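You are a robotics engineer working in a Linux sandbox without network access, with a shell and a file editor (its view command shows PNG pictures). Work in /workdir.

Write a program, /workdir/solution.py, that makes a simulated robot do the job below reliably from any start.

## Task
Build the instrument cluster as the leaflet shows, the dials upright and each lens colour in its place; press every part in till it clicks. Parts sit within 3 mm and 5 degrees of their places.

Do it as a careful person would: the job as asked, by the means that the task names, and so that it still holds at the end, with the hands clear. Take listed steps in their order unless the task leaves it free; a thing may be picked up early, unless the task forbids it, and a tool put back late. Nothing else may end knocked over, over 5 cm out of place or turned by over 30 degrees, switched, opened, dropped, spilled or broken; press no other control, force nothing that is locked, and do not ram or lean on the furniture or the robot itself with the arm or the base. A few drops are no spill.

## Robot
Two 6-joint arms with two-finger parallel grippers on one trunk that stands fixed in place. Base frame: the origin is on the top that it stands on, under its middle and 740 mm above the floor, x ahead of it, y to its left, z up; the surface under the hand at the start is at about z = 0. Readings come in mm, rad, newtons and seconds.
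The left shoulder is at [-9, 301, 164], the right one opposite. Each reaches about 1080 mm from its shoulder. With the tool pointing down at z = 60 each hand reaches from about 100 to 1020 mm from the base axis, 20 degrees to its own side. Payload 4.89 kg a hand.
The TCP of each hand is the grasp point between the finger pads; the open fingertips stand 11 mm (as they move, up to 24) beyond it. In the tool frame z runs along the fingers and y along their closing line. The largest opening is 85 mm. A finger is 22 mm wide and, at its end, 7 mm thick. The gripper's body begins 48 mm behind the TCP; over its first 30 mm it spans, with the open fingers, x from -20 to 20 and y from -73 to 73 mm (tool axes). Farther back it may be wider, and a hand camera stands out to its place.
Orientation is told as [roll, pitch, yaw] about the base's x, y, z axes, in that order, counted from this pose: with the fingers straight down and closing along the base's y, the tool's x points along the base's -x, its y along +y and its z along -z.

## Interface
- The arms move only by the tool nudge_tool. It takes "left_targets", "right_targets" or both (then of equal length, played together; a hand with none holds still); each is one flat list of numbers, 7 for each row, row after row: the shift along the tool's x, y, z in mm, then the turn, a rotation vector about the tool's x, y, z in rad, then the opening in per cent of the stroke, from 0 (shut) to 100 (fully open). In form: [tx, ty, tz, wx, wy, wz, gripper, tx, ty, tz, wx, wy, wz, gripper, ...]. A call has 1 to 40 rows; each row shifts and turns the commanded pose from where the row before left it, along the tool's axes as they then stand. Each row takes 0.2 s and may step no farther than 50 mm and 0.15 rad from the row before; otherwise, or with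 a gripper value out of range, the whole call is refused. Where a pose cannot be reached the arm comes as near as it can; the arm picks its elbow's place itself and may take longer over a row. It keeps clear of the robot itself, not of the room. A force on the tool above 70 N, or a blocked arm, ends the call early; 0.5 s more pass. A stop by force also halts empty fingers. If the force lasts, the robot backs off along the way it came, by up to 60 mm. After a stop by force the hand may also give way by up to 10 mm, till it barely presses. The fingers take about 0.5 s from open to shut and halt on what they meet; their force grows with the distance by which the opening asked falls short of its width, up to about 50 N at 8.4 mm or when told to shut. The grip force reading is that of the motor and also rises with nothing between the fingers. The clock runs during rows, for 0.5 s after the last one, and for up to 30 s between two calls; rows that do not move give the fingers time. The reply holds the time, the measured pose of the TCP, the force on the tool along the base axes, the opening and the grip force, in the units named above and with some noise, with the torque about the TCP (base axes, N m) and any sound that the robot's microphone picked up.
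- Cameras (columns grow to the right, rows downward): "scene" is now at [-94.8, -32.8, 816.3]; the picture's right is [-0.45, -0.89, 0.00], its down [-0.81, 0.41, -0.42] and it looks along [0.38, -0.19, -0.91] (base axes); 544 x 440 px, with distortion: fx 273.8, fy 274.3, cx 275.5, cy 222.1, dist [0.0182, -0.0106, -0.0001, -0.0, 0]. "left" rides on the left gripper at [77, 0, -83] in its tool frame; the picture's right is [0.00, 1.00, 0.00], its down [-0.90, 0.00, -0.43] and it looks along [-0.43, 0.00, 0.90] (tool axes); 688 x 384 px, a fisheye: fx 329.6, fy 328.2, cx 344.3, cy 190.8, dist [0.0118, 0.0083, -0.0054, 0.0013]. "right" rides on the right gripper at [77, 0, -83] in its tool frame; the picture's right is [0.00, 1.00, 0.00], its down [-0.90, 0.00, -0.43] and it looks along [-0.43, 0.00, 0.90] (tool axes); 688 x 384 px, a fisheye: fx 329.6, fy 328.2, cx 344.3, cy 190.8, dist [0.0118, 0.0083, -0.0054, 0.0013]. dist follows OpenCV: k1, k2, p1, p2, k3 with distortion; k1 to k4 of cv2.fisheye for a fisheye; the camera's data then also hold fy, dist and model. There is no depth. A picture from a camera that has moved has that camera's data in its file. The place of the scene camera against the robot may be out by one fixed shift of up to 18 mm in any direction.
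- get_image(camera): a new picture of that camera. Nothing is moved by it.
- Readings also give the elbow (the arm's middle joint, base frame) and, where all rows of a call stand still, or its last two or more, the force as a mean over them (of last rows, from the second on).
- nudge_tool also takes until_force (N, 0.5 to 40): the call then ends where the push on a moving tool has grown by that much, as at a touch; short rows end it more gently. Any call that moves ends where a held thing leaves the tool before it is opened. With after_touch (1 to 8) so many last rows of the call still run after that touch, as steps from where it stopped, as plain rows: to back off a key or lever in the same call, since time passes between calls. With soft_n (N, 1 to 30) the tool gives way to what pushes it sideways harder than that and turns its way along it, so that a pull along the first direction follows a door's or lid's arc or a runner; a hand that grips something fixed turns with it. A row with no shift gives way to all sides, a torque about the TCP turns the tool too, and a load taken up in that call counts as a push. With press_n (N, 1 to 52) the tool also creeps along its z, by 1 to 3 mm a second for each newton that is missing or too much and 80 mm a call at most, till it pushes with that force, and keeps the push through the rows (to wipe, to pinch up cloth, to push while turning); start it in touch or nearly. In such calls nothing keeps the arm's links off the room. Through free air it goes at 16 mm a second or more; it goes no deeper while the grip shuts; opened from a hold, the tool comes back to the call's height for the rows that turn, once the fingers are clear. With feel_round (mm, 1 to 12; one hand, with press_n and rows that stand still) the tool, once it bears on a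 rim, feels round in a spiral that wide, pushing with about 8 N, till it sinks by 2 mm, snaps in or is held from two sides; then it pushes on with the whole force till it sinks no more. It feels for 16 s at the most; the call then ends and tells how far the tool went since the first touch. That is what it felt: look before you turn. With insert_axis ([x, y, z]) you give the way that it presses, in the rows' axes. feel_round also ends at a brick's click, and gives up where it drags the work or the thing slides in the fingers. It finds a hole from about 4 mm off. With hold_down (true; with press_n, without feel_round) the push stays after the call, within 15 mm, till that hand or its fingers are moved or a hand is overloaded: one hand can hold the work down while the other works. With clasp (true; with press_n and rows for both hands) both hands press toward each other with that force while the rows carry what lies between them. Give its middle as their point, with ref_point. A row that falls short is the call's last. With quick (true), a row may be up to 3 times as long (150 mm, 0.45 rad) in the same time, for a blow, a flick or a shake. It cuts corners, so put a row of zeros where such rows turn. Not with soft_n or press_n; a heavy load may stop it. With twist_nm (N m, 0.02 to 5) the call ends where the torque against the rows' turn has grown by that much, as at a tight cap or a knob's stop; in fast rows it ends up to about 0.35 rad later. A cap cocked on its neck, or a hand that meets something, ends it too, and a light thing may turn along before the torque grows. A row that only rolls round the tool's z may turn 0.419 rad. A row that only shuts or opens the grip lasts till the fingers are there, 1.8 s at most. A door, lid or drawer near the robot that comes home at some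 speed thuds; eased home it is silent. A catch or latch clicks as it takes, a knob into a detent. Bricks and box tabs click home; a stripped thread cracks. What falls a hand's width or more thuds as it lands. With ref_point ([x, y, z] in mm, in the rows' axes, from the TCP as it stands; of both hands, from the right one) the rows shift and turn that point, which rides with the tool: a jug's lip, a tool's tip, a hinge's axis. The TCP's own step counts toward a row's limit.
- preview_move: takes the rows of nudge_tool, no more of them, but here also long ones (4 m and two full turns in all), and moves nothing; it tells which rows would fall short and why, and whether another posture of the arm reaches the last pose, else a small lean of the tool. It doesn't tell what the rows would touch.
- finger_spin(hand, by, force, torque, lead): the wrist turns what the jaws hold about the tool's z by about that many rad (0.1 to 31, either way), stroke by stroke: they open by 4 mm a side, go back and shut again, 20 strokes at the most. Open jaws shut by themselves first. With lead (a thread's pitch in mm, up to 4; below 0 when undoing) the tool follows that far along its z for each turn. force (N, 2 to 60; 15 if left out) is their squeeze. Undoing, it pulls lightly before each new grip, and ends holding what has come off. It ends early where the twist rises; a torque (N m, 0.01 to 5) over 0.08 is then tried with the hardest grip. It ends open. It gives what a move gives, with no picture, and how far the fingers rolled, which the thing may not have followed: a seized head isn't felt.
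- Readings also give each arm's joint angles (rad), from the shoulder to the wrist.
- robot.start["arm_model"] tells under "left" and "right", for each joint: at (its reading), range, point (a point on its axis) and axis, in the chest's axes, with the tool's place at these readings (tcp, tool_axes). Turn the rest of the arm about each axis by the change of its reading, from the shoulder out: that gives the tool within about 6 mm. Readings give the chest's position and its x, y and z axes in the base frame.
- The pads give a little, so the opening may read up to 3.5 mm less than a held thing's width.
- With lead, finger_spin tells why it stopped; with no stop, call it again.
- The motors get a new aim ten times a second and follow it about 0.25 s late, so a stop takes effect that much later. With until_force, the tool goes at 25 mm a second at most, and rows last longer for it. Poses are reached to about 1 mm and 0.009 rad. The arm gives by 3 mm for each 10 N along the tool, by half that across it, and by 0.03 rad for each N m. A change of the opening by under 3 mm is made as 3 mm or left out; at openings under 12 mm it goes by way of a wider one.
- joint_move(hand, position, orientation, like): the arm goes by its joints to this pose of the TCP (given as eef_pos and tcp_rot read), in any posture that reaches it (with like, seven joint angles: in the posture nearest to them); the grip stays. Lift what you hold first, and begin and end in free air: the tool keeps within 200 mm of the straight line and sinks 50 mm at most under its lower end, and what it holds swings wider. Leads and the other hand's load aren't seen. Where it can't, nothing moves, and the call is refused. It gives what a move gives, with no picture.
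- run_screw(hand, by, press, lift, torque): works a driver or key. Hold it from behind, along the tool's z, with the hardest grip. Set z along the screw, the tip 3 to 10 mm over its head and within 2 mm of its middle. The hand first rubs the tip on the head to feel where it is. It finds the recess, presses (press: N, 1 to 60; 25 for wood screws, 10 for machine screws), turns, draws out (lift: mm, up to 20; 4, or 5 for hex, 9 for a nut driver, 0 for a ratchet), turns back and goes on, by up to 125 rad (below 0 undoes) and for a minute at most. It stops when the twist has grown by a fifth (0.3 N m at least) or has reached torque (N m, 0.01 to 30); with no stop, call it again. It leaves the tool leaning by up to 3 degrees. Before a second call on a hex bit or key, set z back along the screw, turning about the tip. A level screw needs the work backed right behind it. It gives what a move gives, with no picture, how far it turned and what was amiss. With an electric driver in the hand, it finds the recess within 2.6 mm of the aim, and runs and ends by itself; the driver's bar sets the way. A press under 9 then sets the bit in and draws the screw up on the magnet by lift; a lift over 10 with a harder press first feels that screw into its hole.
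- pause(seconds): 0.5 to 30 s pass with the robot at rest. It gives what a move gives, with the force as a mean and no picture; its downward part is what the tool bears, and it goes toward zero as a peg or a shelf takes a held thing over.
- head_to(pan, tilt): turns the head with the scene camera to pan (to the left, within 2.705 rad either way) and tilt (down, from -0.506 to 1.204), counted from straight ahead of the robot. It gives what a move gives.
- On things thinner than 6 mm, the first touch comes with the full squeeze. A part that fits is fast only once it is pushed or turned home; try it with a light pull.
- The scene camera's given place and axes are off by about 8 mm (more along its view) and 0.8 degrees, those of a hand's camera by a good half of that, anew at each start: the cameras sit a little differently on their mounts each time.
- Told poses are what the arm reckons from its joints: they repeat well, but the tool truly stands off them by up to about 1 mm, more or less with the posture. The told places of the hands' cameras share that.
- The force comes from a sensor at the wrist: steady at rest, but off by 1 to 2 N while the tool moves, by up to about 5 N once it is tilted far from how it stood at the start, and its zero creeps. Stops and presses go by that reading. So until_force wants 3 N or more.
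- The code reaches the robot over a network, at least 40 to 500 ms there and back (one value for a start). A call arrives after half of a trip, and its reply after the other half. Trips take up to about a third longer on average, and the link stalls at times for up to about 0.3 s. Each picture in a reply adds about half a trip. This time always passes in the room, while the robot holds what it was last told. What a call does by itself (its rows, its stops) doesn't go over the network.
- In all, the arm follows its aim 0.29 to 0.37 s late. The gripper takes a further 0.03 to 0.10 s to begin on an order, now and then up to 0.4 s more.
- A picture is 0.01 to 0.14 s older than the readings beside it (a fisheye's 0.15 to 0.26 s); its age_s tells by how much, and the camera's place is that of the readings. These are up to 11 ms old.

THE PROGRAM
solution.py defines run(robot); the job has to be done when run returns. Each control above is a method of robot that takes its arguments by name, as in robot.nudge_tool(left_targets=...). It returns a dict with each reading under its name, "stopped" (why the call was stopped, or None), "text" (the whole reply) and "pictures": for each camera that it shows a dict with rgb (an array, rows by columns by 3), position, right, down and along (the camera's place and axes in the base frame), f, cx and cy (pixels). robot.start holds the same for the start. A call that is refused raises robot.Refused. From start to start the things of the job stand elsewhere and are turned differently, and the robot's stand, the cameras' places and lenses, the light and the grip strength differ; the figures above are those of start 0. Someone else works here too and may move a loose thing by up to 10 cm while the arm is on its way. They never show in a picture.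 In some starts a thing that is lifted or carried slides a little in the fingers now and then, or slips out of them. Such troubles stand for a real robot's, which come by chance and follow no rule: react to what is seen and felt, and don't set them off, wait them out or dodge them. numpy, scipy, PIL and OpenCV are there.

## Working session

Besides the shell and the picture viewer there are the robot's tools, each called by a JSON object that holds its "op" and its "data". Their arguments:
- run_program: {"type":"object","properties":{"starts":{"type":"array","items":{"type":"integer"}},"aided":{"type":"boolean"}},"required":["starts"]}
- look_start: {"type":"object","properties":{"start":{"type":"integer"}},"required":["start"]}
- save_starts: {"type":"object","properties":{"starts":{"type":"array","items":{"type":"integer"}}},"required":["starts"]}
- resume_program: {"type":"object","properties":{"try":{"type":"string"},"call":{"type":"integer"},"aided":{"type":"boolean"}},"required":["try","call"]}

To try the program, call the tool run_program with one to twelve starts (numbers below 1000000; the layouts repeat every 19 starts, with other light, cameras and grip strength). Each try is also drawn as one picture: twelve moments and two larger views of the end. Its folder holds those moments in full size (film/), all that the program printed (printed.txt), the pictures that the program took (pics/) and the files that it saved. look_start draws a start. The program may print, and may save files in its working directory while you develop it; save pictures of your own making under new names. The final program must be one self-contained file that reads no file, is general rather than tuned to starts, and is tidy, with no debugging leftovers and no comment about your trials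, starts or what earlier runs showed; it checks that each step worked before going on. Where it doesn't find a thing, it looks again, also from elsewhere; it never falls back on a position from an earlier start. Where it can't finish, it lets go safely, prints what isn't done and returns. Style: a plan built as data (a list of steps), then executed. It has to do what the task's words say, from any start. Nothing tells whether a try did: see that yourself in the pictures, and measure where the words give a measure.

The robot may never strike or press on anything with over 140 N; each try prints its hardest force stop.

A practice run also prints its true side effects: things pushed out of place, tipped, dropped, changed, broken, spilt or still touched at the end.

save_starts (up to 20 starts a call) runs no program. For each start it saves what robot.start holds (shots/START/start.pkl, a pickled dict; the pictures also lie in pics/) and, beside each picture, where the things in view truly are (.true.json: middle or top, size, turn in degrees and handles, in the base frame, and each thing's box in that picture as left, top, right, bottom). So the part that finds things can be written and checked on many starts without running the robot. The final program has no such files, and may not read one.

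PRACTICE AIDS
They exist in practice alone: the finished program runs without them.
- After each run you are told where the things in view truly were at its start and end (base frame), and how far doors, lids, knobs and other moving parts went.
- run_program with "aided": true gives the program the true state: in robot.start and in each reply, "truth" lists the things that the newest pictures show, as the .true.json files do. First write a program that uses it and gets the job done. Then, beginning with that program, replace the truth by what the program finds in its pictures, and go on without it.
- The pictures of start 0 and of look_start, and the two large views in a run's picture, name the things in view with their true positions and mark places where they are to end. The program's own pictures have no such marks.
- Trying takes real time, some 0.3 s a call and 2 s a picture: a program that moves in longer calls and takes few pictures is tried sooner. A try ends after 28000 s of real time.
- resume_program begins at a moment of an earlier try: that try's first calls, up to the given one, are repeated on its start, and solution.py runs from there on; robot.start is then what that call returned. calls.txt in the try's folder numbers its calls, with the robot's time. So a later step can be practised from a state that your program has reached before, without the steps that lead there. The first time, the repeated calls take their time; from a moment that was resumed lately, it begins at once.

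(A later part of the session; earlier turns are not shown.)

```bash
cd /workdir; cat -n src/g_plan.py
```

```text
     1	# ---------------------------------------------------------------------------------------------
     2	# The plan, as the leaflet shows it, and the choice of grips and ways
     3	# ---------------------------------------------------------------------------------------------
     4	
     5	@dataclass(eq=False)
     6	class Step:
     7	    """One part to put in: the leaflet's picture, the place in the housing's frame, the underside's height, the push."""
     8	    picture: int
     9	    kind: Kind
    10	    where: str
    11	    place: tuple
    12	    height: float
    13	    push: float
    14	    keyed: bool = False
    15	    hover: float = 15.0
    16	    hides: bool = False
    17	
    18	
    19	LENS_ROW = [ORANGE_LENS, GREEN_LENS, BLUE_LENS, RED_LENS, ORANGE_LENS]
    20	PLAN = [
    21	    *(Step(1, BULB, f"socket {n + 1}", SOCKETS[n], 20.0, 42) for n in (4, 3, 2, 1, 0)),
    22	    Step(2, SPEEDOMETER, "the left well", LEFT_WELL, 15.5, 48, keyed=True),
    23	    Step(2, FUEL_GAUGE, "the right well", RIGHT_WELL, 15.5, 48, keyed=True),
    24	    Step(3, COVER, "the housing", (0, 0), 21.5, 48, keyed=True, hover=30, hides=True),
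    25	    Step(4, LARGE_BEZEL, "the left window", LEFT_WELL, 43.5, 45),
    26	    Step(4, SMALL_BEZEL, "the right window", RIGHT_WELL, 43.5, 45),
    27	    *(Step(5, LENS_ROW[n], f"hole {n + 1}", SOCKETS[n], 42.5, 35) for n in (1, 3, 0, 2, 4)),
    28	]
    29	AMPLE_ROOM, AMPLE_FREEDOM, SURE_FREEDOM = 5.0, 40.0, 32.0
    30	GIVE = 16.0
    31	TAKING, LETTING_GO = (5, 8, 14), (4, 7, 11)
    32	
    33	
    34	@dataclass(eq=False)
    35	class Stance:
    36	    """A grip on a part: the tool's pose, its way up, the fingers' opening, their room and the arm's own freedom."""
    37	    part: Part
    38	    grip: Grip
    39	    tool: np.ndarray
    40	    way_up: np.ndarray
    41	    opening: float
    42	    room: float
    43	    freedom: float
    44	    score: float
    45	
    46	    def above(self, height):
    47	        return shifted(self.tool, height * self.way_up)
    48	
    49	    @property
    50	    def lookout(self):
    51	        """From where the camera sees the part."""
    52	        return shifted(self.above(45), -25 * self.tool[:3, 2])
    53	
    54	
    55	def load_shape(kind, grip):
    56	    return placed(inverse(grip.hold), kind.shape)
    57	
    58	
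    59	def righted(kind, tilt, grip):
    60	    """The least tilt to which a held stray can be turned and still be set down, and the grip as it is then."""
    61	    inside = inverse(turned_over(kind, tilt)) @ grip.hold
    62	    for left in np.linspace(0, tilt, 61):
    63	        hold = turned_over(kind, left) @ inside
    64	        hand = placed(hold, gripper_shape(grip.width + LETTING_GO[-1]))
    65	        if -hold[2, 2] > 0.45 and (hand[:, 2] - margined(hand[:, 3])).min() > -1:
    66	            break
    67	    return left, Grip(hold, grip.width, 0.0, False)
    68	
    69	
    70	class Planner:
    71	    def __init__(self, linkage, bench):
    72	        self.linkage, self.bench, self.tried, self.rested = linkage, bench, [], []
    73	
    74	    def stance(self, part, grip, gapes=TAKING, give=0.0):
    75	        """Rate a grip on a part, with the best of the openings; None if the arm cannot stand so.
    76	
    77	        To push, the arm must be free to aim lower than it stands, by as much as it gives."""
    78	        gapes, but = (gapes, None) if grip.drag is None else ((0,), part)
    79	        tool, shape = part.frame @ grip.hold, gripper_shape(grip.width + gapes[-1])
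    80	        freedom = min(self.linkage.room(shifted(tool, -give * UP), shape), AMPLE_FREEDOM)
    81	        if freedom <= 0 or self.bench.room(self.linkage.links(tool)[1]) < 3:
    82	            return None
    83	        way_up, higher = UP, self.linkage.room(shifted(tool, 45 * UP), shape)
    84	        if not give and higher < min(freedom - 1, SURE_FREEDOM):
    85	            aslant = tool[:3, 2] / tool[2, 2]
    86	            way_up, higher = max((way_up, higher), (aslant, self.linkage.room(shifted(tool, 45 * aslant), shape)),
    87	                                 key=lambda pair: pair[1])
    88	        freedom = min(freedom, higher)
    89	        if freedom <= 0:
    90	            return None
    91	        room, gape = max((min(self.bench.room(placed(tool, gripper_shape(grip.width + gape)), but),
    92	                              gape / 2 or AMPLE_ROOM, AMPLE_ROOM), gape) for gape in gapes)
    93	        failures = sum(other.grip.width == grip.width and np.linalg.norm(other.tool[:3, 3] - tool[:3, 3]) < 10
    94	                       and np.linalg.norm(turn_between(other.tool, tool)) < 0.3 for other in self.tried)
    95	        score = (room + freedom / 10 - 3 * abs(grip.lean) - 2 * grip.edge - 4 * failures
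    96	                 - 0.1 * abs(self.linkage.posture(tool)[5]))
    97	        return Stance(part, grip, tool, way_up, grip.width + gape, room, freedom, score)
    98	
    99	    def ranked(self, pairs, gapes=TAKING, give=0.0):
   100	        stances = (self.stance(part, grip, gapes, give) for part, grip in pairs)
   101	        return sorted((stance for stance in stances if stance and stance.room > -0.5), key=lambda stance: -stance.score)
   102	
   103	    def picks(self, part, fits):
   104	        return self.ranked((part, grip) for grip in part.kind.grips if grip.fits == fits)
   105	
   106	    def presses(self, part, leans=LEANS[:5], give=GIVE):
   107	        """Stances with the fingertips on top of a part."""
   108	        point, height, opening = part.kind.top
   109	        top = inverse(part.frame) @ pose(carry(part.frame, point) + height * UP)
   110	        return self.ranked([(part, replace(grip, hold=top @ grip.hold, drag=np.zeros(3)))
   111	                            for grip in grips((0, 0), opening, 0, ANY_YAW, leans, rise=0.01)], give=give)
   112	
   113	    def drags(self, part):
   114	        """Stances to draw a hemmed-in part to where the fingers have room; a bulb slides only endwise."""
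   115	        stances, outline = self.presses(part, LEANS, 0.0), part.kind.shape[:, :2]
   116	        core = carry(part.frame, np.insert(outline - 2.5 * unit(outline), 2, 3.0, 1))
   117	        least = np.clip(self.bench.distance(core, part).min() - 1, 0, 3)
   118	        for length, yaw in itertools.product((12, 20, 40, 70), ENDWISE if part.kind is BULB else ANY_YAW[::2]):
   119	            drag = length * heading(part.yaw + yaw)
   120	            if self.bench.distance(np.linspace(core, core + drag, length // 2).reshape(-1, 3), part).min() <= least:
   121	                continue
   122	            frame, part.frame = part.frame, shifted(part.frame, drag)
   123	            roomy = any(stance.room > 3 and stance.freedom > 20 for stance in self.picks(part, False))
   124	            ends = [self.stance(part, stance.grip) for stance in stances[:12]] if roomy else []
   125	            part.frame = frame
   126	            for stance in [stance for stance, end in zip(stances, ends) if end and end.room > 2][:3]:
   127	                yield replace(stance, grip=replace(stance.grip, drag=drag))
   128	
   129	    def seat(self, step, yaw=0.0):
   130	        """A step's part as it stands when it is home."""
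   131	        place = pose([*step.place, step.height], about_z(yaw))
   132	        return Part(step.kind, self.bench.fixed[0].frame @ place @ step.kind.upright)
   133	
   134	    def seats(self, step, grip):
   135	        """The stances in which a part, held so, is home; best first."""
   136	        return self.ranked([(self.seat(step, yaw), grip) for yaw in ([0.0] if step.keyed else ANY_YAW)], LETTING_GO, GIVE)
   137	
   138	    def takes(self, step, part):
   139	        """Stances to take a part in: first those that serve to put it in, then those that serve to move it.
   140	
   141	        Dragging is preferred to a cramped grip, unless the part has not followed."""
   142	        def serves(stance):
   143	            return not stance.grip.fits or any(seat.room > 0.3 and seat.freedom > SURE_FREEDOM
   144	                                               for seat in self.seats(step, stance.grip))
   145	
   146	        direct = self.picks(part, True)
   147	        best = [stance for stance in direct if stance.room >= 2.4 and stance.freedom > 15 and not self.tried]
   148	        yield from filter(serves, best)
   149	        others = sorted((stance for stance in direct + self.picks(part, False) if stance not in best),
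   150	                        key=lambda stance: -stance.score - stance.grip.fits)
   151	        good = [stance for stance in others if stance.room >= 1.2 and stance.score > 0][:12]
   152	        yield from filter(serves, good)
   153	        drags = itertools.islice(self.drags(part), 9)
   154	        cramped = filter(serves, (stance for stance in others if stance not in good))
   155	        sticks = sum(stance.grip.drag is not None for stance in self.tried) > 1
   156	        yield from itertools.chain(cramped, drags) if sticks else itertools.chain(drags, cramped)
   157	
   158	    def rescues(self, stray, parts):
   159	        """Stances to take a toppled part in; the farther it can then be righted, the better."""
   160	        def worth(stance):
   161	            left = abs(righted(stray.kind, stray.tilt, stance.grip)[0])
   162	            return stance.score - 20 * left - 4 * stance.grip.edge - 20 * (stance.room < 1.2)
   163	
   164	        return sorted(self.ranked((part, grip) for part in parts for grip in part.kind.grips), key=worth, reverse=True)
   165	
   166	    def rests(self, kind, grip, near):
   167	        """Stances to lay a held part down in, where it can be taken again with a grip that fits."""
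   168	        spots = Grid((140, -600), (460, 20), 20.0).points(self.bench.floor).reshape(-1, 3)
   169	        free = self.bench.distance(spots + 3 * UP) - min(kind.radius, 55)
   170	        reach = np.linalg.norm((spots - self.linkage.shoulder)[:, :2], axis=1)
   171	        cost = 0.15 * np.maximum(340 - reach, 0) + 0.03 * np.linalg.norm(spots - near, axis=1) - np.minimum(free, 45)
   172	        cost += 25 * (cdist(spots, np.reshape(self.rested, (-1, 3))) < 70).sum(1)
   173	        for index in (index for index in np.argsort(cost) if free[index] > 6):
   174	            parts = [Part(kind, pose(spots[index], about_z(yaw)), 1.0) for yaw in ANY_YAW[::2]]
   175	            parts = [part for part in parts if self.bench.distance(carry(part.frame, kind.shape[:, :3])).min() > 6]
   176	            for stance in self.ranked([(part, grip) for part in parts], LETTING_GO):
   177	                again = (self.stance(stance.part, other, (14,)) for other in kind.grips if other.fits)
   178	                if stance.room > 3 and any(other and other.room > 4 and other.freedom > SURE_FREEDOM for other in again):
   179	                    yield stance
   180	
   181	    def ways(self, start, goal, shape, loaded):
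   182	        """Ways up, across and down to the goal that keep clear of everything; the lowest first.
   183	
   184	        A load follows the lie of the land, so that it has not far to fall."""
   185	        def underside(tool):
   186	            ends = placed(tool, shape)
   187	            return (ends[:, 2] - ends[:, 3]).min() - self.bench.floor
   188	
   189	        def raised(tool, height):
   190	            return shifted(tool, (height - underside(tool)) * UP)
   191	
   192	        def stretched(tool):
   193	            return self.linkage.tool(np.maximum(self.linkage.posture(tool), [-np.inf, 300] + [-np.inf] * 4))
   194	
   195	        def clear(tool):
   196	            return (self.bench.room(np.vstack([placed(tool, shape), self.linkage.links(tool)[1]])) > 8
   197	                    and self.linkage.room(tool, shape) > 0)
   198	
   199	        ramps = -25 * np.maximum(np.abs(np.arange(-8, 9)) - 1, 0)
   200	        for roundabout, least in itertools.product((False, True), (18 if loaded else 40, 60, 120)):
   201	            corners = [start, stretched(start), stretched(goal), goal] if roundabout else [start, goal]
   202	            track = [start] + [tool for ends in zip(corners, corners[1:]) for tool in self.linkage.swing(*ends)]
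   203	            lows = [max(least, 0 if loaded and 0 < k < len(track) - 1 else underside(tool)) for k, tool in enumerate(track)]
   204	            heights = [next((low + more for more in (0, 8, 18, 28, 40, 55, 80, 130) if clear(raised(tool, low + more))), low)
   205	                       for tool, low in zip(track, lows)]
   206	            way = list(map(raised, track, ndimage.grey_dilation(np.array(heights, float), structure=ramps, mode="nearest")))
   207	            if all(map(clear, way)):
   208	                yield [way[0], *way, way[-1], goal]
   209	
   210	
```

```bash
cd /workdir; cat -n src/h_work.py | sed -n 1,330p
```

```text
     1	# ---------------------------------------------------------------------------------------------
     2	# Doing the work
     3	# ---------------------------------------------------------------------------------------------
     4	
     5	CAMERA_PLACE, CAMERA_AXIS = np.array([77.0, 0.0, -83.0]), np.array([-0.43, 0.0, 0.903])
     6	SURVEY = [(420, -480), (420, -250), (420, -20), (240, 0), (120, -10), (90, -200), (240, -250), (240, -480), (130, -570)]
     7	SURVEY_SHIFTS = [(0, 0), (30, 50), (-20, -40)]
     8	HOUSING_LOOKS = [(0, 0.1, 230), (0, 0.45, 180), (0.8, 0.6, 210), (1.57, 0, 190), (1.2, 0.3, 200),
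     9	                 (0, -0.15, 200), (-0.8, 0.6, 210), (-1.57, 0, 190), (-1.2, 0.3, 200)]
    10	STRAY_LOOKS = [(0, 0.3, 170), (0, -0.3, 170), (1.3, -0.3, 170), (2.5, -0.3, 170), (-1.3, -0.3, 170), (-2.5, -0.3, 170),
    11	               (0, 0.9, 190)]
    12	BEFORE_HOUSING = (-110, 0, 0)
    13	PARKED_REACH, PARKED_HEIGHT = 280, 640
    14	TRIES = 16
    15	PLAIN_FIT = 1.3
    16	HARDEST_PUSH = 52
    17	
    18	
    19	def aimed(camera_place, axes):
    20	    return pose(camera_place - axes @ CAMERA_PLACE, axes)
    21	
    22	
    23	def overhead(place):
    24	    """Poses with the camera straight over a place."""
    25	    return [aimed(place + 190 * UP, attitude(yaw, lean)) for lean in (0.25, 0.5) for yaw in (0, 0.8, -0.8, 1.6)]
    26	
    27	
    28	class Assembler:
    29	    def __init__(self, robot):
    30	        self.robot, self.hand, self.linkage = robot, Hand(robot, "right"), Linkage(robot.start, "right")
    31	        self.camera, self.bench = Camera(), Bench()
    32	        self.planner = Planner(self.linkage, self.bench)
    33	        self.kind = self.grip = self.width = None
    34	        self.done, self.astray, self.memories, self.surveys_left, self.vain = {}, {}, [], [], []
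    35	
    36	    # Moving and looking
    37	
    38	    def shape(self):
    39	        if self.grip:
    40	            return np.vstack([gripper_shape(self.grip.width), load_shape(self.kind, self.grip)])
    41	        return gripper_shape(self.hand.opening)
    42	
    43	    def lost(self):
    44	        return self.grip and self.hand.width < 0.5 * self.width
    45	
    46	    def move(self, *goals, **options):
    47	        if not self.hand.move(*goals, **options):
    48	            raise Trouble(self.hand.stopped)
    49	
    50	    def go(self, goal, then=()):
    51	        """Move to the goal, if there is a way and the poses after it can be reached too."""
    52	        if self.bench.room(self.linkage.links(goal)[1]) < 3 or not self.grip and self.bench.room(placed(goal, self.shape())) < 3:
    53	            return False
    54	        for way in itertools.islice(self.planner.ways(self.hand.aim, goal, self.shape(), bool(self.grip)), 3):
    55	            if self.hand.can_go([*way, *then]):
    56	                self.move(*way, step=20 if self.grip else 45, rest=1)
    57	                return True
    58	        return False
    59	
    60	    def touch(self, by):
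    61	        """Move slowly until something resists."""
    62	        self.hand.move(shifted(self.hand.aim, by), step=3, until_force=5)
    63	
    64	    def push(self, force, by=0.0, rest=9, **options):
    65	        """Bear straight down with this force, standing still or going along."""
    66	        down = [float(share) for share in -self.hand.aim[2, :3]]
    67	        self.hand.move(shifted(self.hand.aim, by), step=3, rest=rest, press_n=force, insert_axis=down, **options)
    68	
    69	    def ease_off(self):
    70	        self.hand.move(self.hand.pose, step=3)
    71	
    72	    def rise(self, height):
    73	        """Go up: straight, or aslant where the arm would meet itself. Coming off a thing may stop the first move."""
    74	        outward = unit((self.hand.aim[:3, 3] - self.linkage.shoulder) * [1, 1, 0])
    75	        goals = [shifted(self.hand.aim, height * (UP + slant * outward)) for slant in (0, 0.2, 0.5)]
    76	        goal = next((goal for goal in goals if self.hand.can_go([goal])), goals[0])
    77	        if not self.hand.move(goal, step=10):
    78	            self.hand.move(goal, step=10)
    79	
    80	    def look(self):
    81	        self.move(self.hand.aim)
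    82	        tool = self.hand.pose
    83	        shape = np.vstack([*self.linkage.links(tool), self.linkage.others, placed(tool, gripper_shape(round(self.hand.width)))])
    84	        return View(self.robot.get_image(camera="right")["pictures"]["right"], tool, self.camera, shape)
    85	
    86	    def look_round(self, place, looks):
    87	        """Pictures of a place from those sides (yaw, lean, distance) that can be reached."""
    88	        self.hand.opening = STROKE
    89	        tools = [aimed(place - distance * attitude(yaw, lean) @ CAMERA_AXIS, attitude(yaw, lean)) for yaw, lean, distance in looks]
    90	        return [self.look() for tool in tools if self.go(tool)]
    91	
    92	    def survey(self, shift):
    93	        """Pictures of the whole bench from above."""
    94	        self.move(shifted(self.hand.aim, max(0, 130 - self.hand.aim[2, 3]) * UP), opening=STROKE)
    95	        views = []
    96	        for place in SURVEY:
    97	            way = self.linkage.swing(self.hand.aim, aimed(np.r_[np.add(place, shift), 330], attitude(0, 0.25)))
    98	            if self.hand.can_go(way):
    99	                self.move(*way, rest=1)
   100	                views.append(self.look())
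   101	        return views
   102	
   103	    def park_left_arm(self):
   104	        """Fold the idle arm up out of the way. It does not pan, so that its shoulder sweeps over nothing."""
   105	        hand, linkage = Hand(self.robot, "left"), Linkage(self.robot.start, "left")
   106	        posture = linkage.posture(hand.pose)
   107	        posture[1:3] = PARKED_REACH, PARKED_HEIGHT
   108	        raised = shifted(hand.pose, 100 * UP)
   109	        if not hand.move(raised, *linkage.swing(raised, linkage.tool(posture)), rest=1):
   110	            raise Trouble("the left arm does not get out of the way")
   111	        self.linkage.others = np.vstack([HEAD_POST, linkage.links(hand.pose)[0]])
   112	
   113	    def prepare(self):
   114	        """Get to know the workplace; if the pictures do not tell, look again from other places."""
   115	        self.park_left_arm()
   116	        for shift in SURVEY_SHIFTS:
   117	            try:
   118	                self.camera, self.bench.floor = Camera(), 0.0
   119	                return self.map_bench(self.survey(shift))
   120	            except Trouble as trouble:
   121	                print(f"The workplace: {trouble}.")
   122	                self.rise(30)
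   123	        raise Trouble("the workplace cannot be made out")
   124	
   125	    def map_bench(self, views):
   126	        """Find the housing, calibrate the camera on it and find what lies round it."""
   127	        housing = find_fixture(HOUSING, views, np.mean(SURVEY, 0), 240, self.bench.floor)
   128	        self.bench.fixed = [housing]
   129	        refine(housing, views, (8, 5))
   130	        self.bench.map_clutter(views)
   131	        close = self.look_round(housing.place + 15 * UP, HOUSING_LOOKS)
   132	        if refine(housing, views + close, (14, 9, 5, 3, 2, 2), calibrate=True) < 0.4:
   133	            raise Trouble("the housing does not look as it should")
   134	        self.bench.floor = housing.place[2]
   135	        rack = find_fixture(RACK, views, carry(housing.frame, BEFORE_HOUSING), 80, self.bench.floor)
   136	        refine(rack, views)
   137	        self.bench.fixed.append(rack)
   138	        self.bench.notice(views)
   139	        self.bench.map_clutter(views + close)
   140	        self.remember(views + close)
   141	
   142	    def remember(self, views):
   143	        """Keep pictures to compare later ones with, should a part fall."""
   144	        self.memories += [(view.bared(self.bench.loose), list(self.bench.fixed)) for view in views]
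   145	
   146	    # Taking a part
   147	
   148	    def seek(self, kind):
   149	        if not self.bench.best(kind) and self.surveys_left:
   150	            self.bench.notice(self.survey(self.surveys_left.pop(0)))
   151	        if not self.bench.best(kind):
   152	            self.astray[kind] = None
   153	            raise Trouble("it is not to be seen")
   154	        return self.bench.best(kind)
   155	
   156	    def sight(self, part):
   157	        """Look for a part where it was: from here, and if that leaves a doubt, from straight above it."""
   158	        def find_again():
   159	            view = self.look()
   160	            seen = [new for new in self.bench.notice([view], part.place, 110) if new.kind is part.kind]
   161	            return next((new for new in seen if new.overlaps(part)), None), is_gone(view, part)
   162	
   163	        found, gone = find_again()
   164	        if not found and not gone and any(self.go(tool) for tool in overhead(part.place)):
   165	            found, gone = find_again()
   166	        if not found:
   167	            self.bench.forget(part)
   168	        return found
   169	
   170	    def approach(self, step):
   171	        """Come over a part and look at it until the grip chosen still suits what the picture shows."""
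   172	        part = None
   173	        for _ in range(5):
   174	            part = part or self.seek(step.kind)
   175	            self.hand.opening = 70.0
   176	            stance = next((stance for stance in itertools.islice(self.planner.takes(step, part), 40)
   177	                           if self.go(stance.lookout, then=[stance.above(40), stance.tool])), None)
   178	            if not stance:
   179	                self.bench.forget(part)
   180	                raise Trouble("the hand cannot get at it")
   181	            part = self.sight(part)
   182	            now = part and self.planner.stance(part, stance.grip)
   183	            if now and now.room > min(stance.room - 1, 2) and np.linalg.norm(turn_between(now.tool, stance.tool)) < 0.3:
   184	                if apart(self.hand.aim[:3, 3], stance.lookout[:3, 3]) < 3 or self.go(now.lookout):
   185	                    return now
   186	        raise Trouble("it is never where it was seen")
   187	
   188	    def come_down(self, stance):
   189	        above = stance.above(stance.part.kind.height + 8)
   190	        self.planner.tried.append(stance)
   191	        self.move(stance.above(45), opening=stance.opening)
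   192	        self.move(above, rest=1)
   193	        self.hand.settle(above, inverse(stance.grip.hold)[:3, 3], np.clip(stance.room / 5, 0.4, 1.0))
   194	        self.touch((stance.tool[2, 3] - self.hand.pose[2, 3]) * stance.way_up)
   195	        if self.hand.pose[2, 3] > stance.tool[2, 3] + 2.5:
   196	            raise Trouble("the fingers came down on something")
   197	
   198	    def drag(self, stance):
   199	        self.come_down(stance)
   200	        self.push(8, rest=5)
   201	        self.push(8, by=stance.grip.drag, rest=1)
   202	        self.ease_off()
   203	        self.rise(20)
   204	        stance.part.frame = shifted(stance.part.frame, stance.grip.drag)
   205	
   206	    def take(self, stance, tolerance=2.5):
   207	        part, grip = stance.part, stance.grip
   208	        self.come_down(stance)
   209	        self.move(self.hand.aim, opening=0, rest=1)
   210	        width = self.hand.width
   211	        if abs(width - grip.width) > tolerance:
   212	            if width > 3:
   213	                self.doubt(part)
   214	            self.move(self.hand.aim, opening=stance.opening, rest=1)
   215	            self.move(stance.above(30), step=10)
   216	            raise Trouble(f"the fingers closed to {width:.0f} mm instead of {grip.width:.0f}")
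   217	        inside = inverse(self.hand.pose) @ part.frame
   218	        inside[1, 3] = inverse(grip.hold)[1, 3]
   219	        self.kind, self.grip, self.width = part.kind, Grip(inverse(inside), grip.width, grip.lean, grip.fits), width
   220	        self.bench.forget(part)
   221	        self.planner.tried.clear()
   222	        self.draw_clear()
   223	
   224	    def draw_clear(self):
   225	        """Bring the load from under the overhang of the arm's base, and the hand to where it can go straight up."""
   226	        outward = (placed(self.hand.aim, self.shape())[:, :3] - self.linkage.shoulder) * [1, 1, 0]
   227	        distances = np.linalg.norm(outward, axis=1)
   228	        lacking = BASE_OVERHANG + 6 - distances.min()
   229	        if lacking > 0:
   230	            raised = shifted(self.hand.aim, 2 * UP)
   231	            self.move(raised, shifted(raised, lacking * unit(outward[distances.argmin()])), step=8)
   232	        if not self.hand.can_go([shifted(self.hand.aim, 45 * UP)]):
   233	            self.rise(30)
   234	
   235	    # Putting it down or in
   236	
   237	    def lower(self, stances, hover):
   238	        """Go over the first of the stances that can be reached, and down till something touches."""
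   239	        for stance in itertools.islice(stances, 12):
   240	            above = shifted(stance.tool, hover * UP)
   241	            if self.go(above, then=[shifted(stance.tool, -GIVE * UP)]):
   242	                self.hand.settle(above, inverse(stance.grip.hold)[:3, 3])
   243	                self.touch(-(hover + 4) * UP)
   244	                if self.lost():
   245	                    raise Trouble("it slipped out of the fingers")
   246	                return stance
   247	        raise Trouble("the hand cannot get there")
   248	
   249	    def release(self, stance):
   250	        self.move(self.hand.aim, opening=stance.opening, rest=1)
   251	        self.kind = self.grip = None
   252	        self.rise(25)
   253	
   254	    def lay_down(self):
   255	        stance = self.lower(self.planner.rests(self.kind, self.grip, self.hand.aim[:3, 3]), 12)
   256	        self.release(stance)
   257	        self.bench.loose.append(stance.part)
   258	        self.planner.rested.append(stance.part.place)
   259	        return stance.part
   260	
   261	    def put_in(self, step):
   262	        """Feel the held part into its place and push; give the part as it stands, and whether it clicked."""
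   263	        clicks = self.hand.clicks
   264	        stance = self.lower(self.planner.seats(step, self.grip), step.hover)
   265	        self.push(step.push, feel_round=4)
   266	        wandered = apart(self.hand.pose[:3, 3], stance.tool[:3, 3]) > 6.5
   267	        if self.hand.clicks == clicks and not wandered:
   268	            self.push(HARDEST_PUSH)
   269	        self.ease_off()
   270	        if self.hand.clicks == clicks and (wandered or self.hand.pose[2, 3] > stance.tool[2, 3] + 3):
   271	            raise Trouble("it does not enter")
   272	        self.release(stance)
   273	        return stance.part, self.hand.clicks > clicks
   274	
   275	    def press_home(self, part):
   276	        """Push a part that stands in its place with the fingertips; tell whether it is home then."""
   277	        clicks = self.hand.clicks
   278	        self.move(self.hand.aim, opening=part.kind.top[2], rest=1)
   279	        stance = self.lower(self.planner.presses(part), 14)
   280	        self.push(0.6 * HARDEST_PUSH, rest=5)
   281	        if self.hand.clicks == clicks:
   282	            self.push(HARDEST_PUSH)
   283	        self.ease_off()
   284	        self.rise(4)
   285	        self.touch(-8 * UP)
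   286	        proud = self.hand.pose[2, 3] - stance.tool[2, 3]
   287	        self.rise(25)
   288	        return self.hand.clicks > clicks or abs(proud) < 1.2
   289	
   290	    # Getting back a part that fell or did not go in
   291	
   292	    def doubt(self, part):
   293	        """It is no longer known how this part lies."""
   294	        self.bench.forget(part)
   295	        self.astray[KINDS[part.kind.name]] = carry(part.frame, part.kind.height / 2 * UP)
   296	
   297	    def inspect(self, kind, place, sightings=()):
   298	        """Look at a place from all sides, and tell how a part of this kind lies there if it does."""
   299	        known = list(self.bench.loose)
   300	        self.bench.loose.append(Part(kind, pose(place)))
   301	        try:
   302	            close = [Sighting(view, known) for view in self.look_round(place, STRAY_LOOKS)]
   303	        finally:
   304	            self.bench.loose = known
   305	        return fit_stray(kind, place, [*sightings, *close], self.bench.floor)
   306	
   307	    def search(self, kind):
   308	        """Go over the bench again to see what is new, and inspect what looks most like the part."""
   309	        self.hand.opening = STROKE
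   310	        again = [(self.look(), before, fixed) for before, fixed in self.memories if self.go(before.tool)]
   311	        others = [other for other in LOOSE_KINDS if other not in self.astray]
   312	        self.bench.notice([view for view, _, _ in again[:len(SURVEY)]], kinds=others)
   313	        known = self.bench.fixed + self.bench.loose
   314	        sightings = [Sighting(view, [part for part in known if part not in fixed], before) for view, before, fixed in again]
   315	        leads = []
   316	        for place, newness in new_places(kind, sightings, self.bench)[:6]:
   317	            guess = fit_stray(kind, place, sightings, self.bench.floor)
   318	            bonus = 6 * min(newness, 0.3) - 2 * sum(apart(place, other) < 20 for other in self.vain)
   319	            leads.append((guess.score + bonus, bonus, place))
   320	        strays = []
   321	        for _, bonus, place in sorted(leads, key=lambda lead: -lead[0])[:3]:
   322	            stray = self.inspect(kind, place, sightings)
   323	            strays.append((stray.score + bonus, stray))
   324	            if stray.score > PLAIN_FIT:
   325	                return stray
   326	        return max((pair for pair in strays if pair[0] > 0.3), key=lambda pair: pair[0], default=(0, None))[1]
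   327	
   328	    def locate(self, kind):
   329	        if self.astray[kind] is not None:
   330	            stray = self.inspect(kind, self.astray[kind])
```

```bash
cd /workdir; cat -n src/h_work.py | sed -n 326,460p
```

```text
   326	        return max((pair for pair in strays if pair[0] > 0.3), key=lambda pair: pair[0], default=(0, None))[1]
   327	
   328	    def locate(self, kind):
   329	        if self.astray[kind] is not None:
   330	            stray = self.inspect(kind, self.astray[kind])
   331	            if stray.score > PLAIN_FIT:
   332	                return stray
   333	        stray = self.search(kind)
   334	        if not stray:
   335	            del self.astray[kind]
   336	            raise Trouble("it is not to be found")
   337	        return stray
   338	
   339	    def retrieve(self, step):
   340	        """Push a stray home if it fell into a seat of its kind; else see to it that it lies properly on the bench."""
   341	        kind = step.kind
   342	        stray = self.locate(kind)
   343	        self.astray[kind] = stray.middle
   344	        for other in (other for other in PLAN if other.kind is kind and other not in self.done):
   345	            seat = self.planner.seat(other)
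   346	            if stray.sits_in(seat, other.keyed) and self.press_home(seat):
   347	                return self.tick_off(other, seat)
   348	        if not stray.tilt and stray.frame[2, 3] < self.bench.floor + 3:
   349	            if any(part.kind is kind for part in self.bench.notice(stray.views[:4], stray.middle, 10)):
   350	                del self.astray[kind]
   351	                return
   352	        self.rescue(step, stray)
   353	
   354	    def rescue(self, step, stray):
   355	        """Bring a stray to a free place on the bench and turn it right way up, or as far as one grip allows."""
   356	        parts = stray.parts()
   357	        self.vain.append(stray.middle)
   358	        self.bench.loose.append(parts[0])
   359	        try:
   360	            self.hand.opening = 70.0
   361	            stances = self.planner.rescues(stray, parts) if stray.tilt else self.planner.takes(step, parts[0])
   362	            stance = next((stance for stance in itertools.islice(stances, 30)
   363	                           if self.go(stance.above(45), then=[stance.tool])), None)
   364	            if not stance:
   365	                raise Trouble("the hand cannot get at it")
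   366	            if stance.grip.drag is not None:
   367	                self.drag(stance)
   368	                return self.doubt(stance.part)
   369	            self.take(stance, tolerance=6)
   370	        finally:
   371	            self.bench.forget(parts[0])
   372	        self.vain.clear()
   373	        if stray.tilt:
   374	            left, self.grip = righted(stray.kind, stray.tilt, self.grip)
   375	            self.kind = toppled(stray.kind, left)
   376	        self.doubt(self.lay_down())
   377	
   378	    # The steps of the plan
   379	
   380	    def tick_off(self, step, part):
   381	        del self.astray[step.kind]
   382	        self.bench.fixed.append(part)
   383	        self.done[step] = part
   384	        if step.hides:
   385	            del self.memories[len(SURVEY):]
   386	            self.remember(self.look_round(self.bench.fixed[0].place + 30 * UP, HOUSING_LOOKS[:4]))
   387	
   388	    def fit(self, step):
   389	        stance = self.approach(step)
   390	        if stance.grip.drag is not None:
   391	            return self.drag(stance)
   392	        self.take(stance)
   393	        if not self.grip.fits:
   394	            return self.lay_down()
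   395	        part, clicked = self.put_in(step)
   396	        self.doubt(part)
   397	        if not clicked and not self.press_home(part):
   398	            raise Trouble("it did not click")
   399	        self.tick_off(step, part)
   400	
   401	    def press_again(self):
   402	        """Something was heard to pop out: push the parts within reach, newest first, until it has clicked again."""
   403	        clicks_due, self.hand.pops = self.hand.clicks + self.hand.pops, 0
   404	        for step, part in reversed(list(self.done.items())):
   405	            if not self.press_home(part):
   406	                self.bench.fixed.remove(self.done.pop(step))
   407	                self.doubt(part)
   408	                clicks_due -= 1
   409	            if step.hides or self.hand.clicks >= clicks_due:
   410	                return
   411	
   412	    def carry_out(self, step):
   413	        """Work at a step, clearing up what goes wrong on the way, until its part is home."""
   414	        self.surveys_left, self.planner.rested = list(SURVEY_SHIFTS), []
   415	        for _ in range(TRIES):
   416	            try:
   417	                if self.grip:
   418	                    self.doubt(self.lay_down())
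   419	                elif self.hand.pops:
   420	                    self.press_again()
   421	                elif step.kind in self.astray:
   422	                    self.retrieve(step)
   423	                elif self.surveys_left or self.bench.best(step.kind):
   424	                    self.fit(step)
   425	            except (Trouble, self.robot.Refused) as trouble:
   426	                print(f"The {step.kind.name} for {step.where}: {trouble}.")
   427	                if self.lost():
   428	                    self.kind = self.grip = None
   429	                    self.astray[step.kind] = None
   430	                self.rise(30)
   431	            if step in self.done and not self.hand.pops:
   432	                return
   433	        raise Trouble(f"the {step.kind.name} would not go into {step.where}")
   434	
   435	    def withdraw(self):
   436	        """Let go of what is still held, as low as it will go, and take the hand clear."""
   437	        if self.grip:
   438	            self.touch(-self.hand.aim[2, 3] * UP)
   439	            self.hand.move(self.hand.aim, opening=self.grip.width + 8, rest=1)
   440	        self.rise(max(0, 180 - self.hand.aim[2, 3]))
   441	
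   442	
   443	def run(robot):
   444	    assembler = Assembler(robot)
   445	    try:
   446	        assembler.prepare()
   447	        while len(assembler.done) < len(PLAN):
   448	            assembler.carry_out(next(step for step in PLAN if step not in assembler.done))
   449	    except (Trouble, robot.Refused) as trouble:
   450	        print(f"Stopped: {trouble}.")
   451	    assembler.withdraw()
   452	    for step in PLAN:
   453	        if step not in assembler.done:
   454	            print(f"Not done: the {step.kind.name} is not in {step.where}.")
```

```bash
cd /workdir; cat src/a_geometry.py src/b_arm.py src/c_view.py; cat dev/ed.py
```

```text
"""Build the instrument cluster with the right arm, guided by its hand camera, its wrist force and the clicks.

PLAN lists the parts in the leaflet's order. For each one the Assembler finds it, takes it (laying it down
for a better grip if need be), feels it into its place and pushes until it clicks. A part that falls or does
not go in is searched for, set right and tried again."""
import copy
import functools
import itertools
from dataclasses import dataclass, field, replace

import cv2
import numpy as np
from scipy import ndimage
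from scipy.optimize import least_squares
from scipy.spatial.distance import cdist
from scipy.spatial.transform import Rotation

# ---------------------------------------------------------------------------------------------
# Poses: 4 x 4 matrices in the base frame, in mm and rad
# ---------------------------------------------------------------------------------------------

UP = np.array([0.0, 0.0, 1.0])
FINGERS_DOWN = np.diag([-1.0, 1.0, -1.0])


class Trouble(Exception):
    """Something did not go as it should; the message says what."""


def unit(vectors):
    return vectors / np.linalg.norm(vectors, axis=-1, keepdims=True)


def heading(angle):
    return np.array([np.cos(angle), np.sin(angle), 0.0])


def about_z(angle):
    c, s = np.cos(angle), np.sin(angle)
    return np.array([[c, -s, 0.0], [s, c, 0.0], [0.0, 0.0, 1.0]])


def about_y(angle):
    c, s = np.cos(angle), np.sin(angle)
    return np.array([[c, 0.0, s], [0.0, 1.0, 0.0], [-s, 0.0, c]])


def attitude(yaw, lean=0.0):
    """Tool axes with the closing line level and the wrist leaning toward the heading yaw."""
    return about_z(yaw) @ about_y(lean) @ FINGERS_DOWN


def pose(place, axes=np.eye(3)):
    result = np.eye(4)
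    result[:3, :3], result[:3, 3] = axes, place
    return result


def inverse(frame):
    return pose(-frame[:3, :3].T @ frame[:3, 3], frame[:3, :3].T)


def carry(frame, points):
    """Points given in a frame, told in that frame's parent."""
    return np.asarray(points, float) @ frame[:3, :3].T + frame[:3, 3]


def shifted(frame, by):
    return pose(frame[:3, 3] + by, frame[:3, :3])


def turn_between(first, second):
    """Rotation vector from one pose to another, in the axes of the first."""
    return Rotation.from_matrix(first[:3, :3].T @ second[:3, :3]).as_rotvec()


def turned(frame, rotation_vector):
    """The frame turned about its own axes."""
    return pose(frame[:3, 3], frame[:3, :3] @ Rotation.from_rotvec(rotation_vector).as_matrix())


def between(first, second, step, turn):
    """Poses along the straight way, without the first, at most step and turn apart."""
    shift, rotation = second[:3, 3] - first[:3, 3], turn_between(first, second)
    count = int(max(1, np.ceil(np.linalg.norm(shift) / step), np.ceil(np.linalg.norm(rotation) / turn)))
    return [shifted(turned(first, rotation * k / count), shift * k / count) for k in range(1, count + 1)]


# ---------------------------------------------------------------------------------------------
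# The arm
# ---------------------------------------------------------------------------------------------

STROKE, PAD_WIDTH, SPIN_LIMIT, ROLL_LIMIT = 85.0, 22.0, 2.92, 1.2
UPPER_ARM, FOREARM, SIDE_OFFSET, WRIST_LINK, WRIST_TO_TCP = 425.0, 392.0, 134.0, 100.0, 242.0
BASE_OVERHANG = 100.0


def fingertip(opening):
    """How far the fingertips stand beyond the TCP."""
    return float(np.interp(opening, [12, 25, 42, 59, 72, 85], [24.1, 23.9, 22.3, 19.3, 15.7, 11.0]))


def balls(start, end, radius, spacing=20.0):
    """A capsule as rows of (x, y, z, radius)."""
    count = int(np.linalg.norm(np.subtract(end, start)) / spacing) + 2
    return np.column_stack([np.linspace(start, end, count), np.full(count, radius)])


@functools.lru_cache
def gripper_shape(opening):
    """Balls that fill the gripper and its camera, in the tool frame."""
    tip, half = fingertip(opening), opening / 2
    shape = [balls([0, 0, -105], [0, 0, -130], 42), balls([0, -22, -80], [0, 22, -80], 18, 12),
             balls([45, -14, -92], [45, 14, -92], 16), balls([82, -14, -100], [82, 14, -100], 18),
             [[*(40 * heading(angle) - 86 * UP), 8] for angle in np.radians(range(0, 360, 18))]]
    for side in (-1, 1):
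        for x in (-10, -5, 0, 5, 10):
            shape.append(balls([x, side * (half + 1), tip - 1], [x, side * (half + 6), tip - 1], 1, 3))
        for x in (-7.5, -2.5, 2.5, 7.5):
            shape.append(balls([x, side * (half + 3.5), tip - 3.5], [x, side * (half + 3.5), tip - 38], 3.5, 5))
        for x in (-4, 4):
            shape.append(balls([x, side * (half + 7.5), tip - 14], [x, side * (half + 10), tip - 38], 3.5, 5))
        knuckle, crank = [side * (half + 25.5), tip - 51], [side * (55 + 0.17 * half), -64 - 0.54 * half]
        for x in (-8, 8):
            shape.append(balls([x, side * (half + 8), tip - 44], [x, *knuckle], 6.5, 7))
            shape.append(balls([x, *knuckle], [x, *crank], 7, 9))
            shape.append(balls([x, *crank], [x, side * 30, -84], 8, 12))
        for x in (-14, 0, 14):
            shape.append(balls([x, side * (half + 7.5), tip - 45], [x, side * 13, -77], 6, 7))
    return np.vstack(shape)


def placed(frame, shape):
    """Balls given in a frame, told in that frame's parent."""
    return np.column_stack([carry(frame, shape[:, :3]), shape[:, 3]])


def gap(first, second):
    """The least room between two sets of balls."""
    return (cdist(first[:, :3], second[:, :3]) - first[:, 3:] - second[:, 3]).min()


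HEAD_POST = np.vstack([balls([0, 0, -10], [0, 0, 20], 54), balls([0, 0, 20], [0, 0, 90], 38),
                       balls([0, 0, 100], [-40, 0, 800], 26)]
                      + [balls([-40, y, 102], [64, y, 102], 15, 12) for y in (-18, 0, 18)])


class Linkage:
    """An arm's links. A posture is (pan, reach of the wrist, TCP height, pitch, roll, spin)."""

    def __init__(self, start, side):
        self.inward, self.others = 1 if side == "right" else -1, HEAD_POST
        first_joint = start["arm_model"][side]["point"][0]
        self.shoulder = np.array(start["chest position"]) + np.array(first_joint) @ np.array(start["chest axes"])
        foot = self.shoulder * [1, 1, 0]
        collar = [[*(foot + (BASE_OVERHANG - 22) * heading(angle) + 52 * UP), 22]
                  for angle in np.radians(range(0, 360, 12))]
        self.base = np.vstack([balls(foot, foot + 10 * UP, 76), collar, balls(foot, self.shoulder + 20 * UP, 62)])

    def posture(self, tool):
        """The posture in which the tool has this pose."""
        along = tool[:3, 2]
        wrist = tool[:3, 3] - WRIST_TO_TCP * along - self.shoulder
        reach = np.sqrt(max(wrist[0] ** 2 + wrist[1] ** 2 - SIDE_OFFSET ** 2, 0.0))
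        pan = np.arctan2(wrist[1], wrist[0]) - self.inward * np.arctan2(SIDE_OFFSET, reach)
        ahead, aside = heading(pan), heading(pan + self.inward * np.pi / 2)
        pitch = np.arctan2(along @ ahead, -along[2])
        link = ahead * np.cos(pitch) + UP * np.sin(pitch)
        spin = np.arctan2(link @ tool[:3, 1], -link @ tool[:3, 0])
        return np.array([pan, reach, tool[2, 3], pitch, np.arcsin(along @ aside), spin])

    def tool(self, posture):
        """The tool's pose in this posture."""
        pan, reach, height, pitch, roll, spin = posture
        ahead, aside = heading(pan), heading(pan + self.inward * np.pi / 2)
        link = ahead * np.cos(pitch) + UP * np.sin(pitch)
        along = (ahead * np.sin(pitch) - UP * np.cos(pitch)) * np.cos(roll) + aside * np.sin(roll)
        across = np.cross(link, along)
        axes = np.column_stack([across * np.sin(spin) - link * np.cos(spin),
                                across * np.cos(spin) + link * np.sin(spin), along])
        place = self.shoulder + reach * ahead + SIDE_OFFSET * aside + WRIST_TO_TCP * along
        return pose([place[0], place[1], height], axes)

    def joints(self, tool):
        """Elbow, end of the forearm and the wrist's two bends, and the direction of the shoulder's axis."""
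        pan, _, _, pitch, _, _ = self.posture(tool)
        ahead, aside = heading(pan), heading(pan + self.inward * np.pi / 2)
        wrist = tool[:3, 3] - WRIST_TO_TCP * tool[:3, 2]
        middle = wrist - WRIST_LINK * (ahead * np.cos(pitch) + UP * np.sin(pitch))
        out, rise = (middle - self.shoulder) @ ahead, middle[2] - self.shoulder[2]
        span = max(np.hypot(out, rise), 50.0)
        bend = np.arccos(min(1.0, (UPPER_ARM ** 2 + span ** 2 - FOREARM ** 2) / (2 * UPPER_ARM * span)))
        lift = np.arctan2(rise, out) + bend
        elbow = self.shoulder + UPPER_ARM * (ahead * np.cos(lift) + UP * np.sin(lift))
        return elbow, middle - SIDE_OFFSET * aside, middle, wrist, aside

    def links(self, tool):
        """Balls for base and upper arm, and balls for forearm and wrist, at this pose of the tool."""
        elbow, first, middle, wrist, aside = self.joints(tool)
        inner = [self.base, balls(self.shoulder, self.shoulder + 158 * aside, 62),
                 balls(self.shoulder + 138 * aside, elbow + 138 * aside, 52)]
        outer = [balls(first, elbow, 50, 30), balls(first - 8 * aside, middle, 50), balls(middle, wrist, 50),
                 balls(wrist - 20 * tool[:3, 2], wrist + 100 * tool[:3, 2], 46)]
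        return np.vstack(inner), np.vstack(outer)

    def room(self, tool, shape):
        """The room that arm and hand leave to the robot itself; below 0 where the arm cannot stand so."""
        _, first, _, wrist, _ = self.joints(tool)
        first_out, wrist_out = (np.linalg.norm(joint - np.minimum(self.shoulder, [np.inf, np.inf, joint[2]]))
                                for joint in (first, wrist))
        roll, spin = np.abs(self.posture(tool)[4:])
        limits = min(3 * (first_out - 149), 3 * (wrist_out - 201), 200 * (SPIN_LIMIT - spin), 200 * (ROLL_LIMIT - roll))
        if limits < 0:
            return limits
        (inner, outer), hand = self.links(tool), placed(tool, shape)
        return min(limits, gap(inner, hand), 2 * gap(self.others, np.vstack([outer, hand])) - 8)

    def swing(self, first, second):
        """Poses of a swing round the arm's own base, on which no joint winds up."""
        a, b = self.posture(first), self.posture(second)
        count = int(np.ceil(np.max(np.abs(b - a) / [0.09, 35, 35, 0.1, 0.1, 0.12]))) or 1
        return [self.tool(a + (b - a) * k / count) for k in range(1, count)] + [second]


class Hand:
    """One arm with its gripper. Rows count from the commanded pose, so that is tracked as aim."""

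    def __init__(self, robot, side):
        self.robot, self.side, self.clicks, self.pops = robot, side, 0, 0
        self.read(robot.start)
        self.aim, self.opening = self.pose, min(self.width, STROKE)

    def read(self, reply):
        """Take over a reply's readings and count the sounds in it."""
        axes = Rotation.from_euler("xyz", reply[self.side + "_tcp_rot"]).as_matrix() @ FINGERS_DOWN
        self.pose = pose(reply[self.side + "_eef_pos"], axes)
        self.force = np.array(reply[self.side + "_wrist_force"], float)
        self.width = reply[self.side + "_grip_width"]
        self.stopped = reply["stopped"]
        self.clicks += "snap" in reply["text"]
        self.pops += "pop" in reply["text"]

    def rows(self, poses):
        """The argument that makes the robot go through the poses."""
        rows = []
        for last, here in zip([self.aim] + poses, poses):
            shift = last[:3, :3].T @ (here[:3, 3] - last[:3, 3])
            rows += [*shift, *turn_between(last, here), 100 * self.opening / STROKE]
        return {self.side + "_targets": [float(value) for value in rows]}

    def move(self, *goals, opening=None, step=45.0, rest=0, **options):
        """Go through the goals on straight ways; tell whether that ran to its end."""
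        if opening is not None:
            self.opening = float(np.clip(opening, 0, STROKE))
        poses = [self.aim]
        for goal in goals:
            poses += between(poses[-1], goal, step, 0.14)
        poses = poses[1:] + [poses[-1]] * rest
        for first in range(0, len(poses), 40):
            part = poses[first:first + 40]
            self.read(self.robot.nudge_tool(**self.rows(part), **options))
            self.track(part[-1], lost=bool(self.stopped) or "press_n" in options)
            if self.stopped:
                return False
        return True

    def settle(self, goal, point, within=0.4):
        """Work off the arm's play until the point, given in the tool frame, stands where the goal puts it."""
        for _ in range(6):
            turn = turn_between(self.pose, goal)
            miss = carry(goal, point) - carry(self.pose, point)
            if np.hypot(*miss[:2]) < within and np.linalg.norm(turn) < 0.03 * within:
                return
            self.move(shifted(turned(self.aim, 0.6 * turn), 0.7 * miss), rest=1)

    def track(self, aim, lost):
        """Keep the believed aim within the arm's play of the measured pose, less what it gives."""
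        along = self.pose[:3, 2]
        load = self.force if np.linalg.norm(self.force) > 4 else np.zeros(3)
        free = shifted(self.pose, -0.15 * (load + along * (along @ load)))
        shift, rotation = aim[:3, 3] - free[:3, 3], turn_between(free, aim)
        play = 0.0 if lost else 1.0
        self.aim = shifted(turned(free, np.clip(rotation, -0.012 * play, 0.012 * play)),
                           np.clip(shift, -1.2 * play, 1.2 * play))

    def can_go(self, goals):
        """Ask the robot whether the arm gets through the goals without meeting itself."""
        keep = np.unique(np.linspace(0, len(goals) - 1, 40).round().astype(int))
        try:
            reply = self.robot.preview_move(**self.rows([goals[k] for k in keep]))
        except self.robot.Refused:
            return False
        return "every row is in reach" in reply["text"]


# ---------------------------------------------------------------------------------------------
# Pictures of the hand camera
# ---------------------------------------------------------------------------------------------

@dataclass
class Camera:
    """What all pictures share: the mount (a shift and a turn in the camera's axes) and the bench's tint."""
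    mount: np.ndarray = None
    tints: list = field(default_factory=list)


class View:
    """A fisheye picture as three channels, all zero on the bench: lighter, cooler and greener."""

    def __init__(self, picture, tool, camera, robot_shape):
        self.focal = np.array([picture["f"], picture["fy"]])
        self.centre = np.array([picture["cx"], picture["cy"]])
        self.lens = np.r_[np.asarray(picture["dist"])[::-1], 1.0]
        axes = np.column_stack([picture["right"], picture["down"], picture["along"]])
        self.told = pose(tool[:3, 3], Rotation.from_matrix(axes).as_matrix())
        self.tool, self.camera = tool, camera
        if camera.mount is None:
            camera.mount = np.r_[carry(inverse(self.told), picture["position"]), 0, 0, 0]
        rgb = cv2.GaussianBlur(np.asarray(picture["rgb"], np.float32), (0, 0), 0.6) + 6
        red, green, blue = np.moveaxis(np.log(rgb), -1, 0)
        self.channels = np.dstack([np.log(rgb.mean(-1)), blue - red, green - (red + blue) / 2])
        self.clear = self.unhidden(robot_shape)
        self.channels -= self.bench_colour().astype(np.float32)

    def bench_colour(self):
        """The bench is the commonest colour round the parts; its tint is pooled over the first pictures."""
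        colours, clear = self.flatten(Grid((0, -550), (480, 100), 5.0), 0.0)
        colours = colours[clear]
        if len(self.camera.tints) < 7:
            self.camera.tints.append(np.median(colours[:, 1:], 0))
        tint = np.median(self.camera.tints, 0)
        alike = np.linalg.norm(colours[:, 1:] - tint, axis=1) < 0.12
        return np.r_[np.median(colours[alike, 0] if alike.sum() > 50 else self.channels[..., 0]), tint]

    @property
    def frame(self):
        return self.told @ turned(pose(self.camera.mount[:3]), self.camera.mount[3:])

    @property
    def place(self):
        return carry(self.told, self.camera.mount[:3])

    def project(self, points):
        """The pixels at which points of the room show."""
        local = carry(inverse(self.frame), points)
        aside = np.hypot(local[..., 0], local[..., 1]) + 1e-9
        angle = np.arctan2(aside, local[..., 2])
        bent = angle * np.polyval(self.lens, angle ** 2)
        return local[..., :2] * (bent / aside)[..., None] * self.focal + self.centre

    def unhidden(self, robot_shape):
        """Mask of the pixels that show neither the robot nor the lens's black corners."""
        rows, columns = self.channels.shape[:2]
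        pixels = np.stack(np.meshgrid(np.arange(1.5, columns, 4), np.arange(1.5, rows, 4)), -1)
        plane = (pixels - self.centre) / self.focal
        bent = np.linalg.norm(plane, axis=-1, keepdims=True)
        angle = bent / np.polyval(self.lens, bent ** 2)
        rays = np.concatenate([plane * np.sin(angle) / bent, np.cos(angle)], -1)
        centres = carry(inverse(self.frame), robot_shape[:, :3])
        distance = np.linalg.norm(centres, axis=1)
        seen = distance > robot_shape[:, 3] + 25
        limit = np.sqrt(distance[seen] ** 2 - (robot_shape[seen, 3] + 2.5) ** 2)
        clear = (rays @ centres[seen].T < limit).all(-1) & (angle[..., 0] < 1.0)
        return cv2.resize(clear.astype(np.uint8), (columns, rows), interpolation=cv2.INTER_NEAREST)

    def covered(self, parts):
        """Mask of the pixels that show known parts."""
        mask = np.zeros_like(self.clear)
        for part in parts:
            for outline, top in part.kind.blocks or [(part.kind.outline, part.kind.height)]:
                corners = np.vstack([np.insert(outline, 2, height, 1) for height in (0, top)])
                edges = carry(part.frame, np.linspace(corners, np.roll(corners, -1, 0), 8).reshape(-1, 3))
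                cv2.fillConvexPoly(mask, cv2.convexHull(np.int32(self.project(edges).round())), 1)
        return cv2.dilate(mask, None)

    def altered(self, **changes):
        view = copy.copy(self)
        vars(view).update(changes)
        return view

    def without(self, parts):
        """The same picture with known parts masked out."""
        return self.altered(clear=self.clear & ~self.covered(parts))

    def bared(self, parts):
        """The same picture with bare bench in the place of known parts."""
        return self.altered(channels=self.channels * (1 - cv2.dilate(self.covered(parts), None))[..., None])

    def sample(self, pixels):
        """Colours at the pixels, and whether each shows the room."""
        pixels = pixels.astype(np.float32)
        return (cv2.remap(self.channels, pixels, None, cv2.INTER_LINEAR, borderMode=cv2.BORDER_REPLICATE),
                cv2.remap(self.clear, pixels, None, cv2.INTER_NEAREST) > 0)

    def flatten(self, grid, height):
        """The picture as seen from straight above, true for what lies at this height."""
        return self.sample(self.project(grid.points(height)))


@dataclass
class Grid:
    """A raster on the bench: rows run along x, columns along y."""
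    low: tuple
    high: tuple
    cell: float

    @classmethod
    def around(cls, place, half, cell):
        return cls((place[0] - half, place[1] - half), (place[0] + half, place[1] + half), cell)

    def points(self, height=0.0):
        x, y = np.meshgrid(*(np.arange(a, b + 1e-6, self.cell) for a, b in zip(self.low, self.high)), indexing="ij")
        return np.stack([x, y, np.full_like(x, height, float)], -1)

    def place(self, index):
        return np.array(self.low) + np.asarray(index) * self.cell

    def index(self, places):
        return np.rint((np.asarray(places)[..., :2] - self.low) / self.cell).astype(int)


def sub(f,a,b,n=1):
    f='/workdir/src/'+f if '/' not in f else f
    s=open(f).read(); assert s.count(a)>=1,(f,a); open(f,'w').write(s.replace(a,b,n))
def cut(f,a,b,new):
    f='/workdir/src/'+f if '/' not in f else f
    s=open(f).read(); i=s.index(a); j=s.index(b,i+1) if b else len(s); open(f,'w').write(s[:i]+new+s[j:])
```

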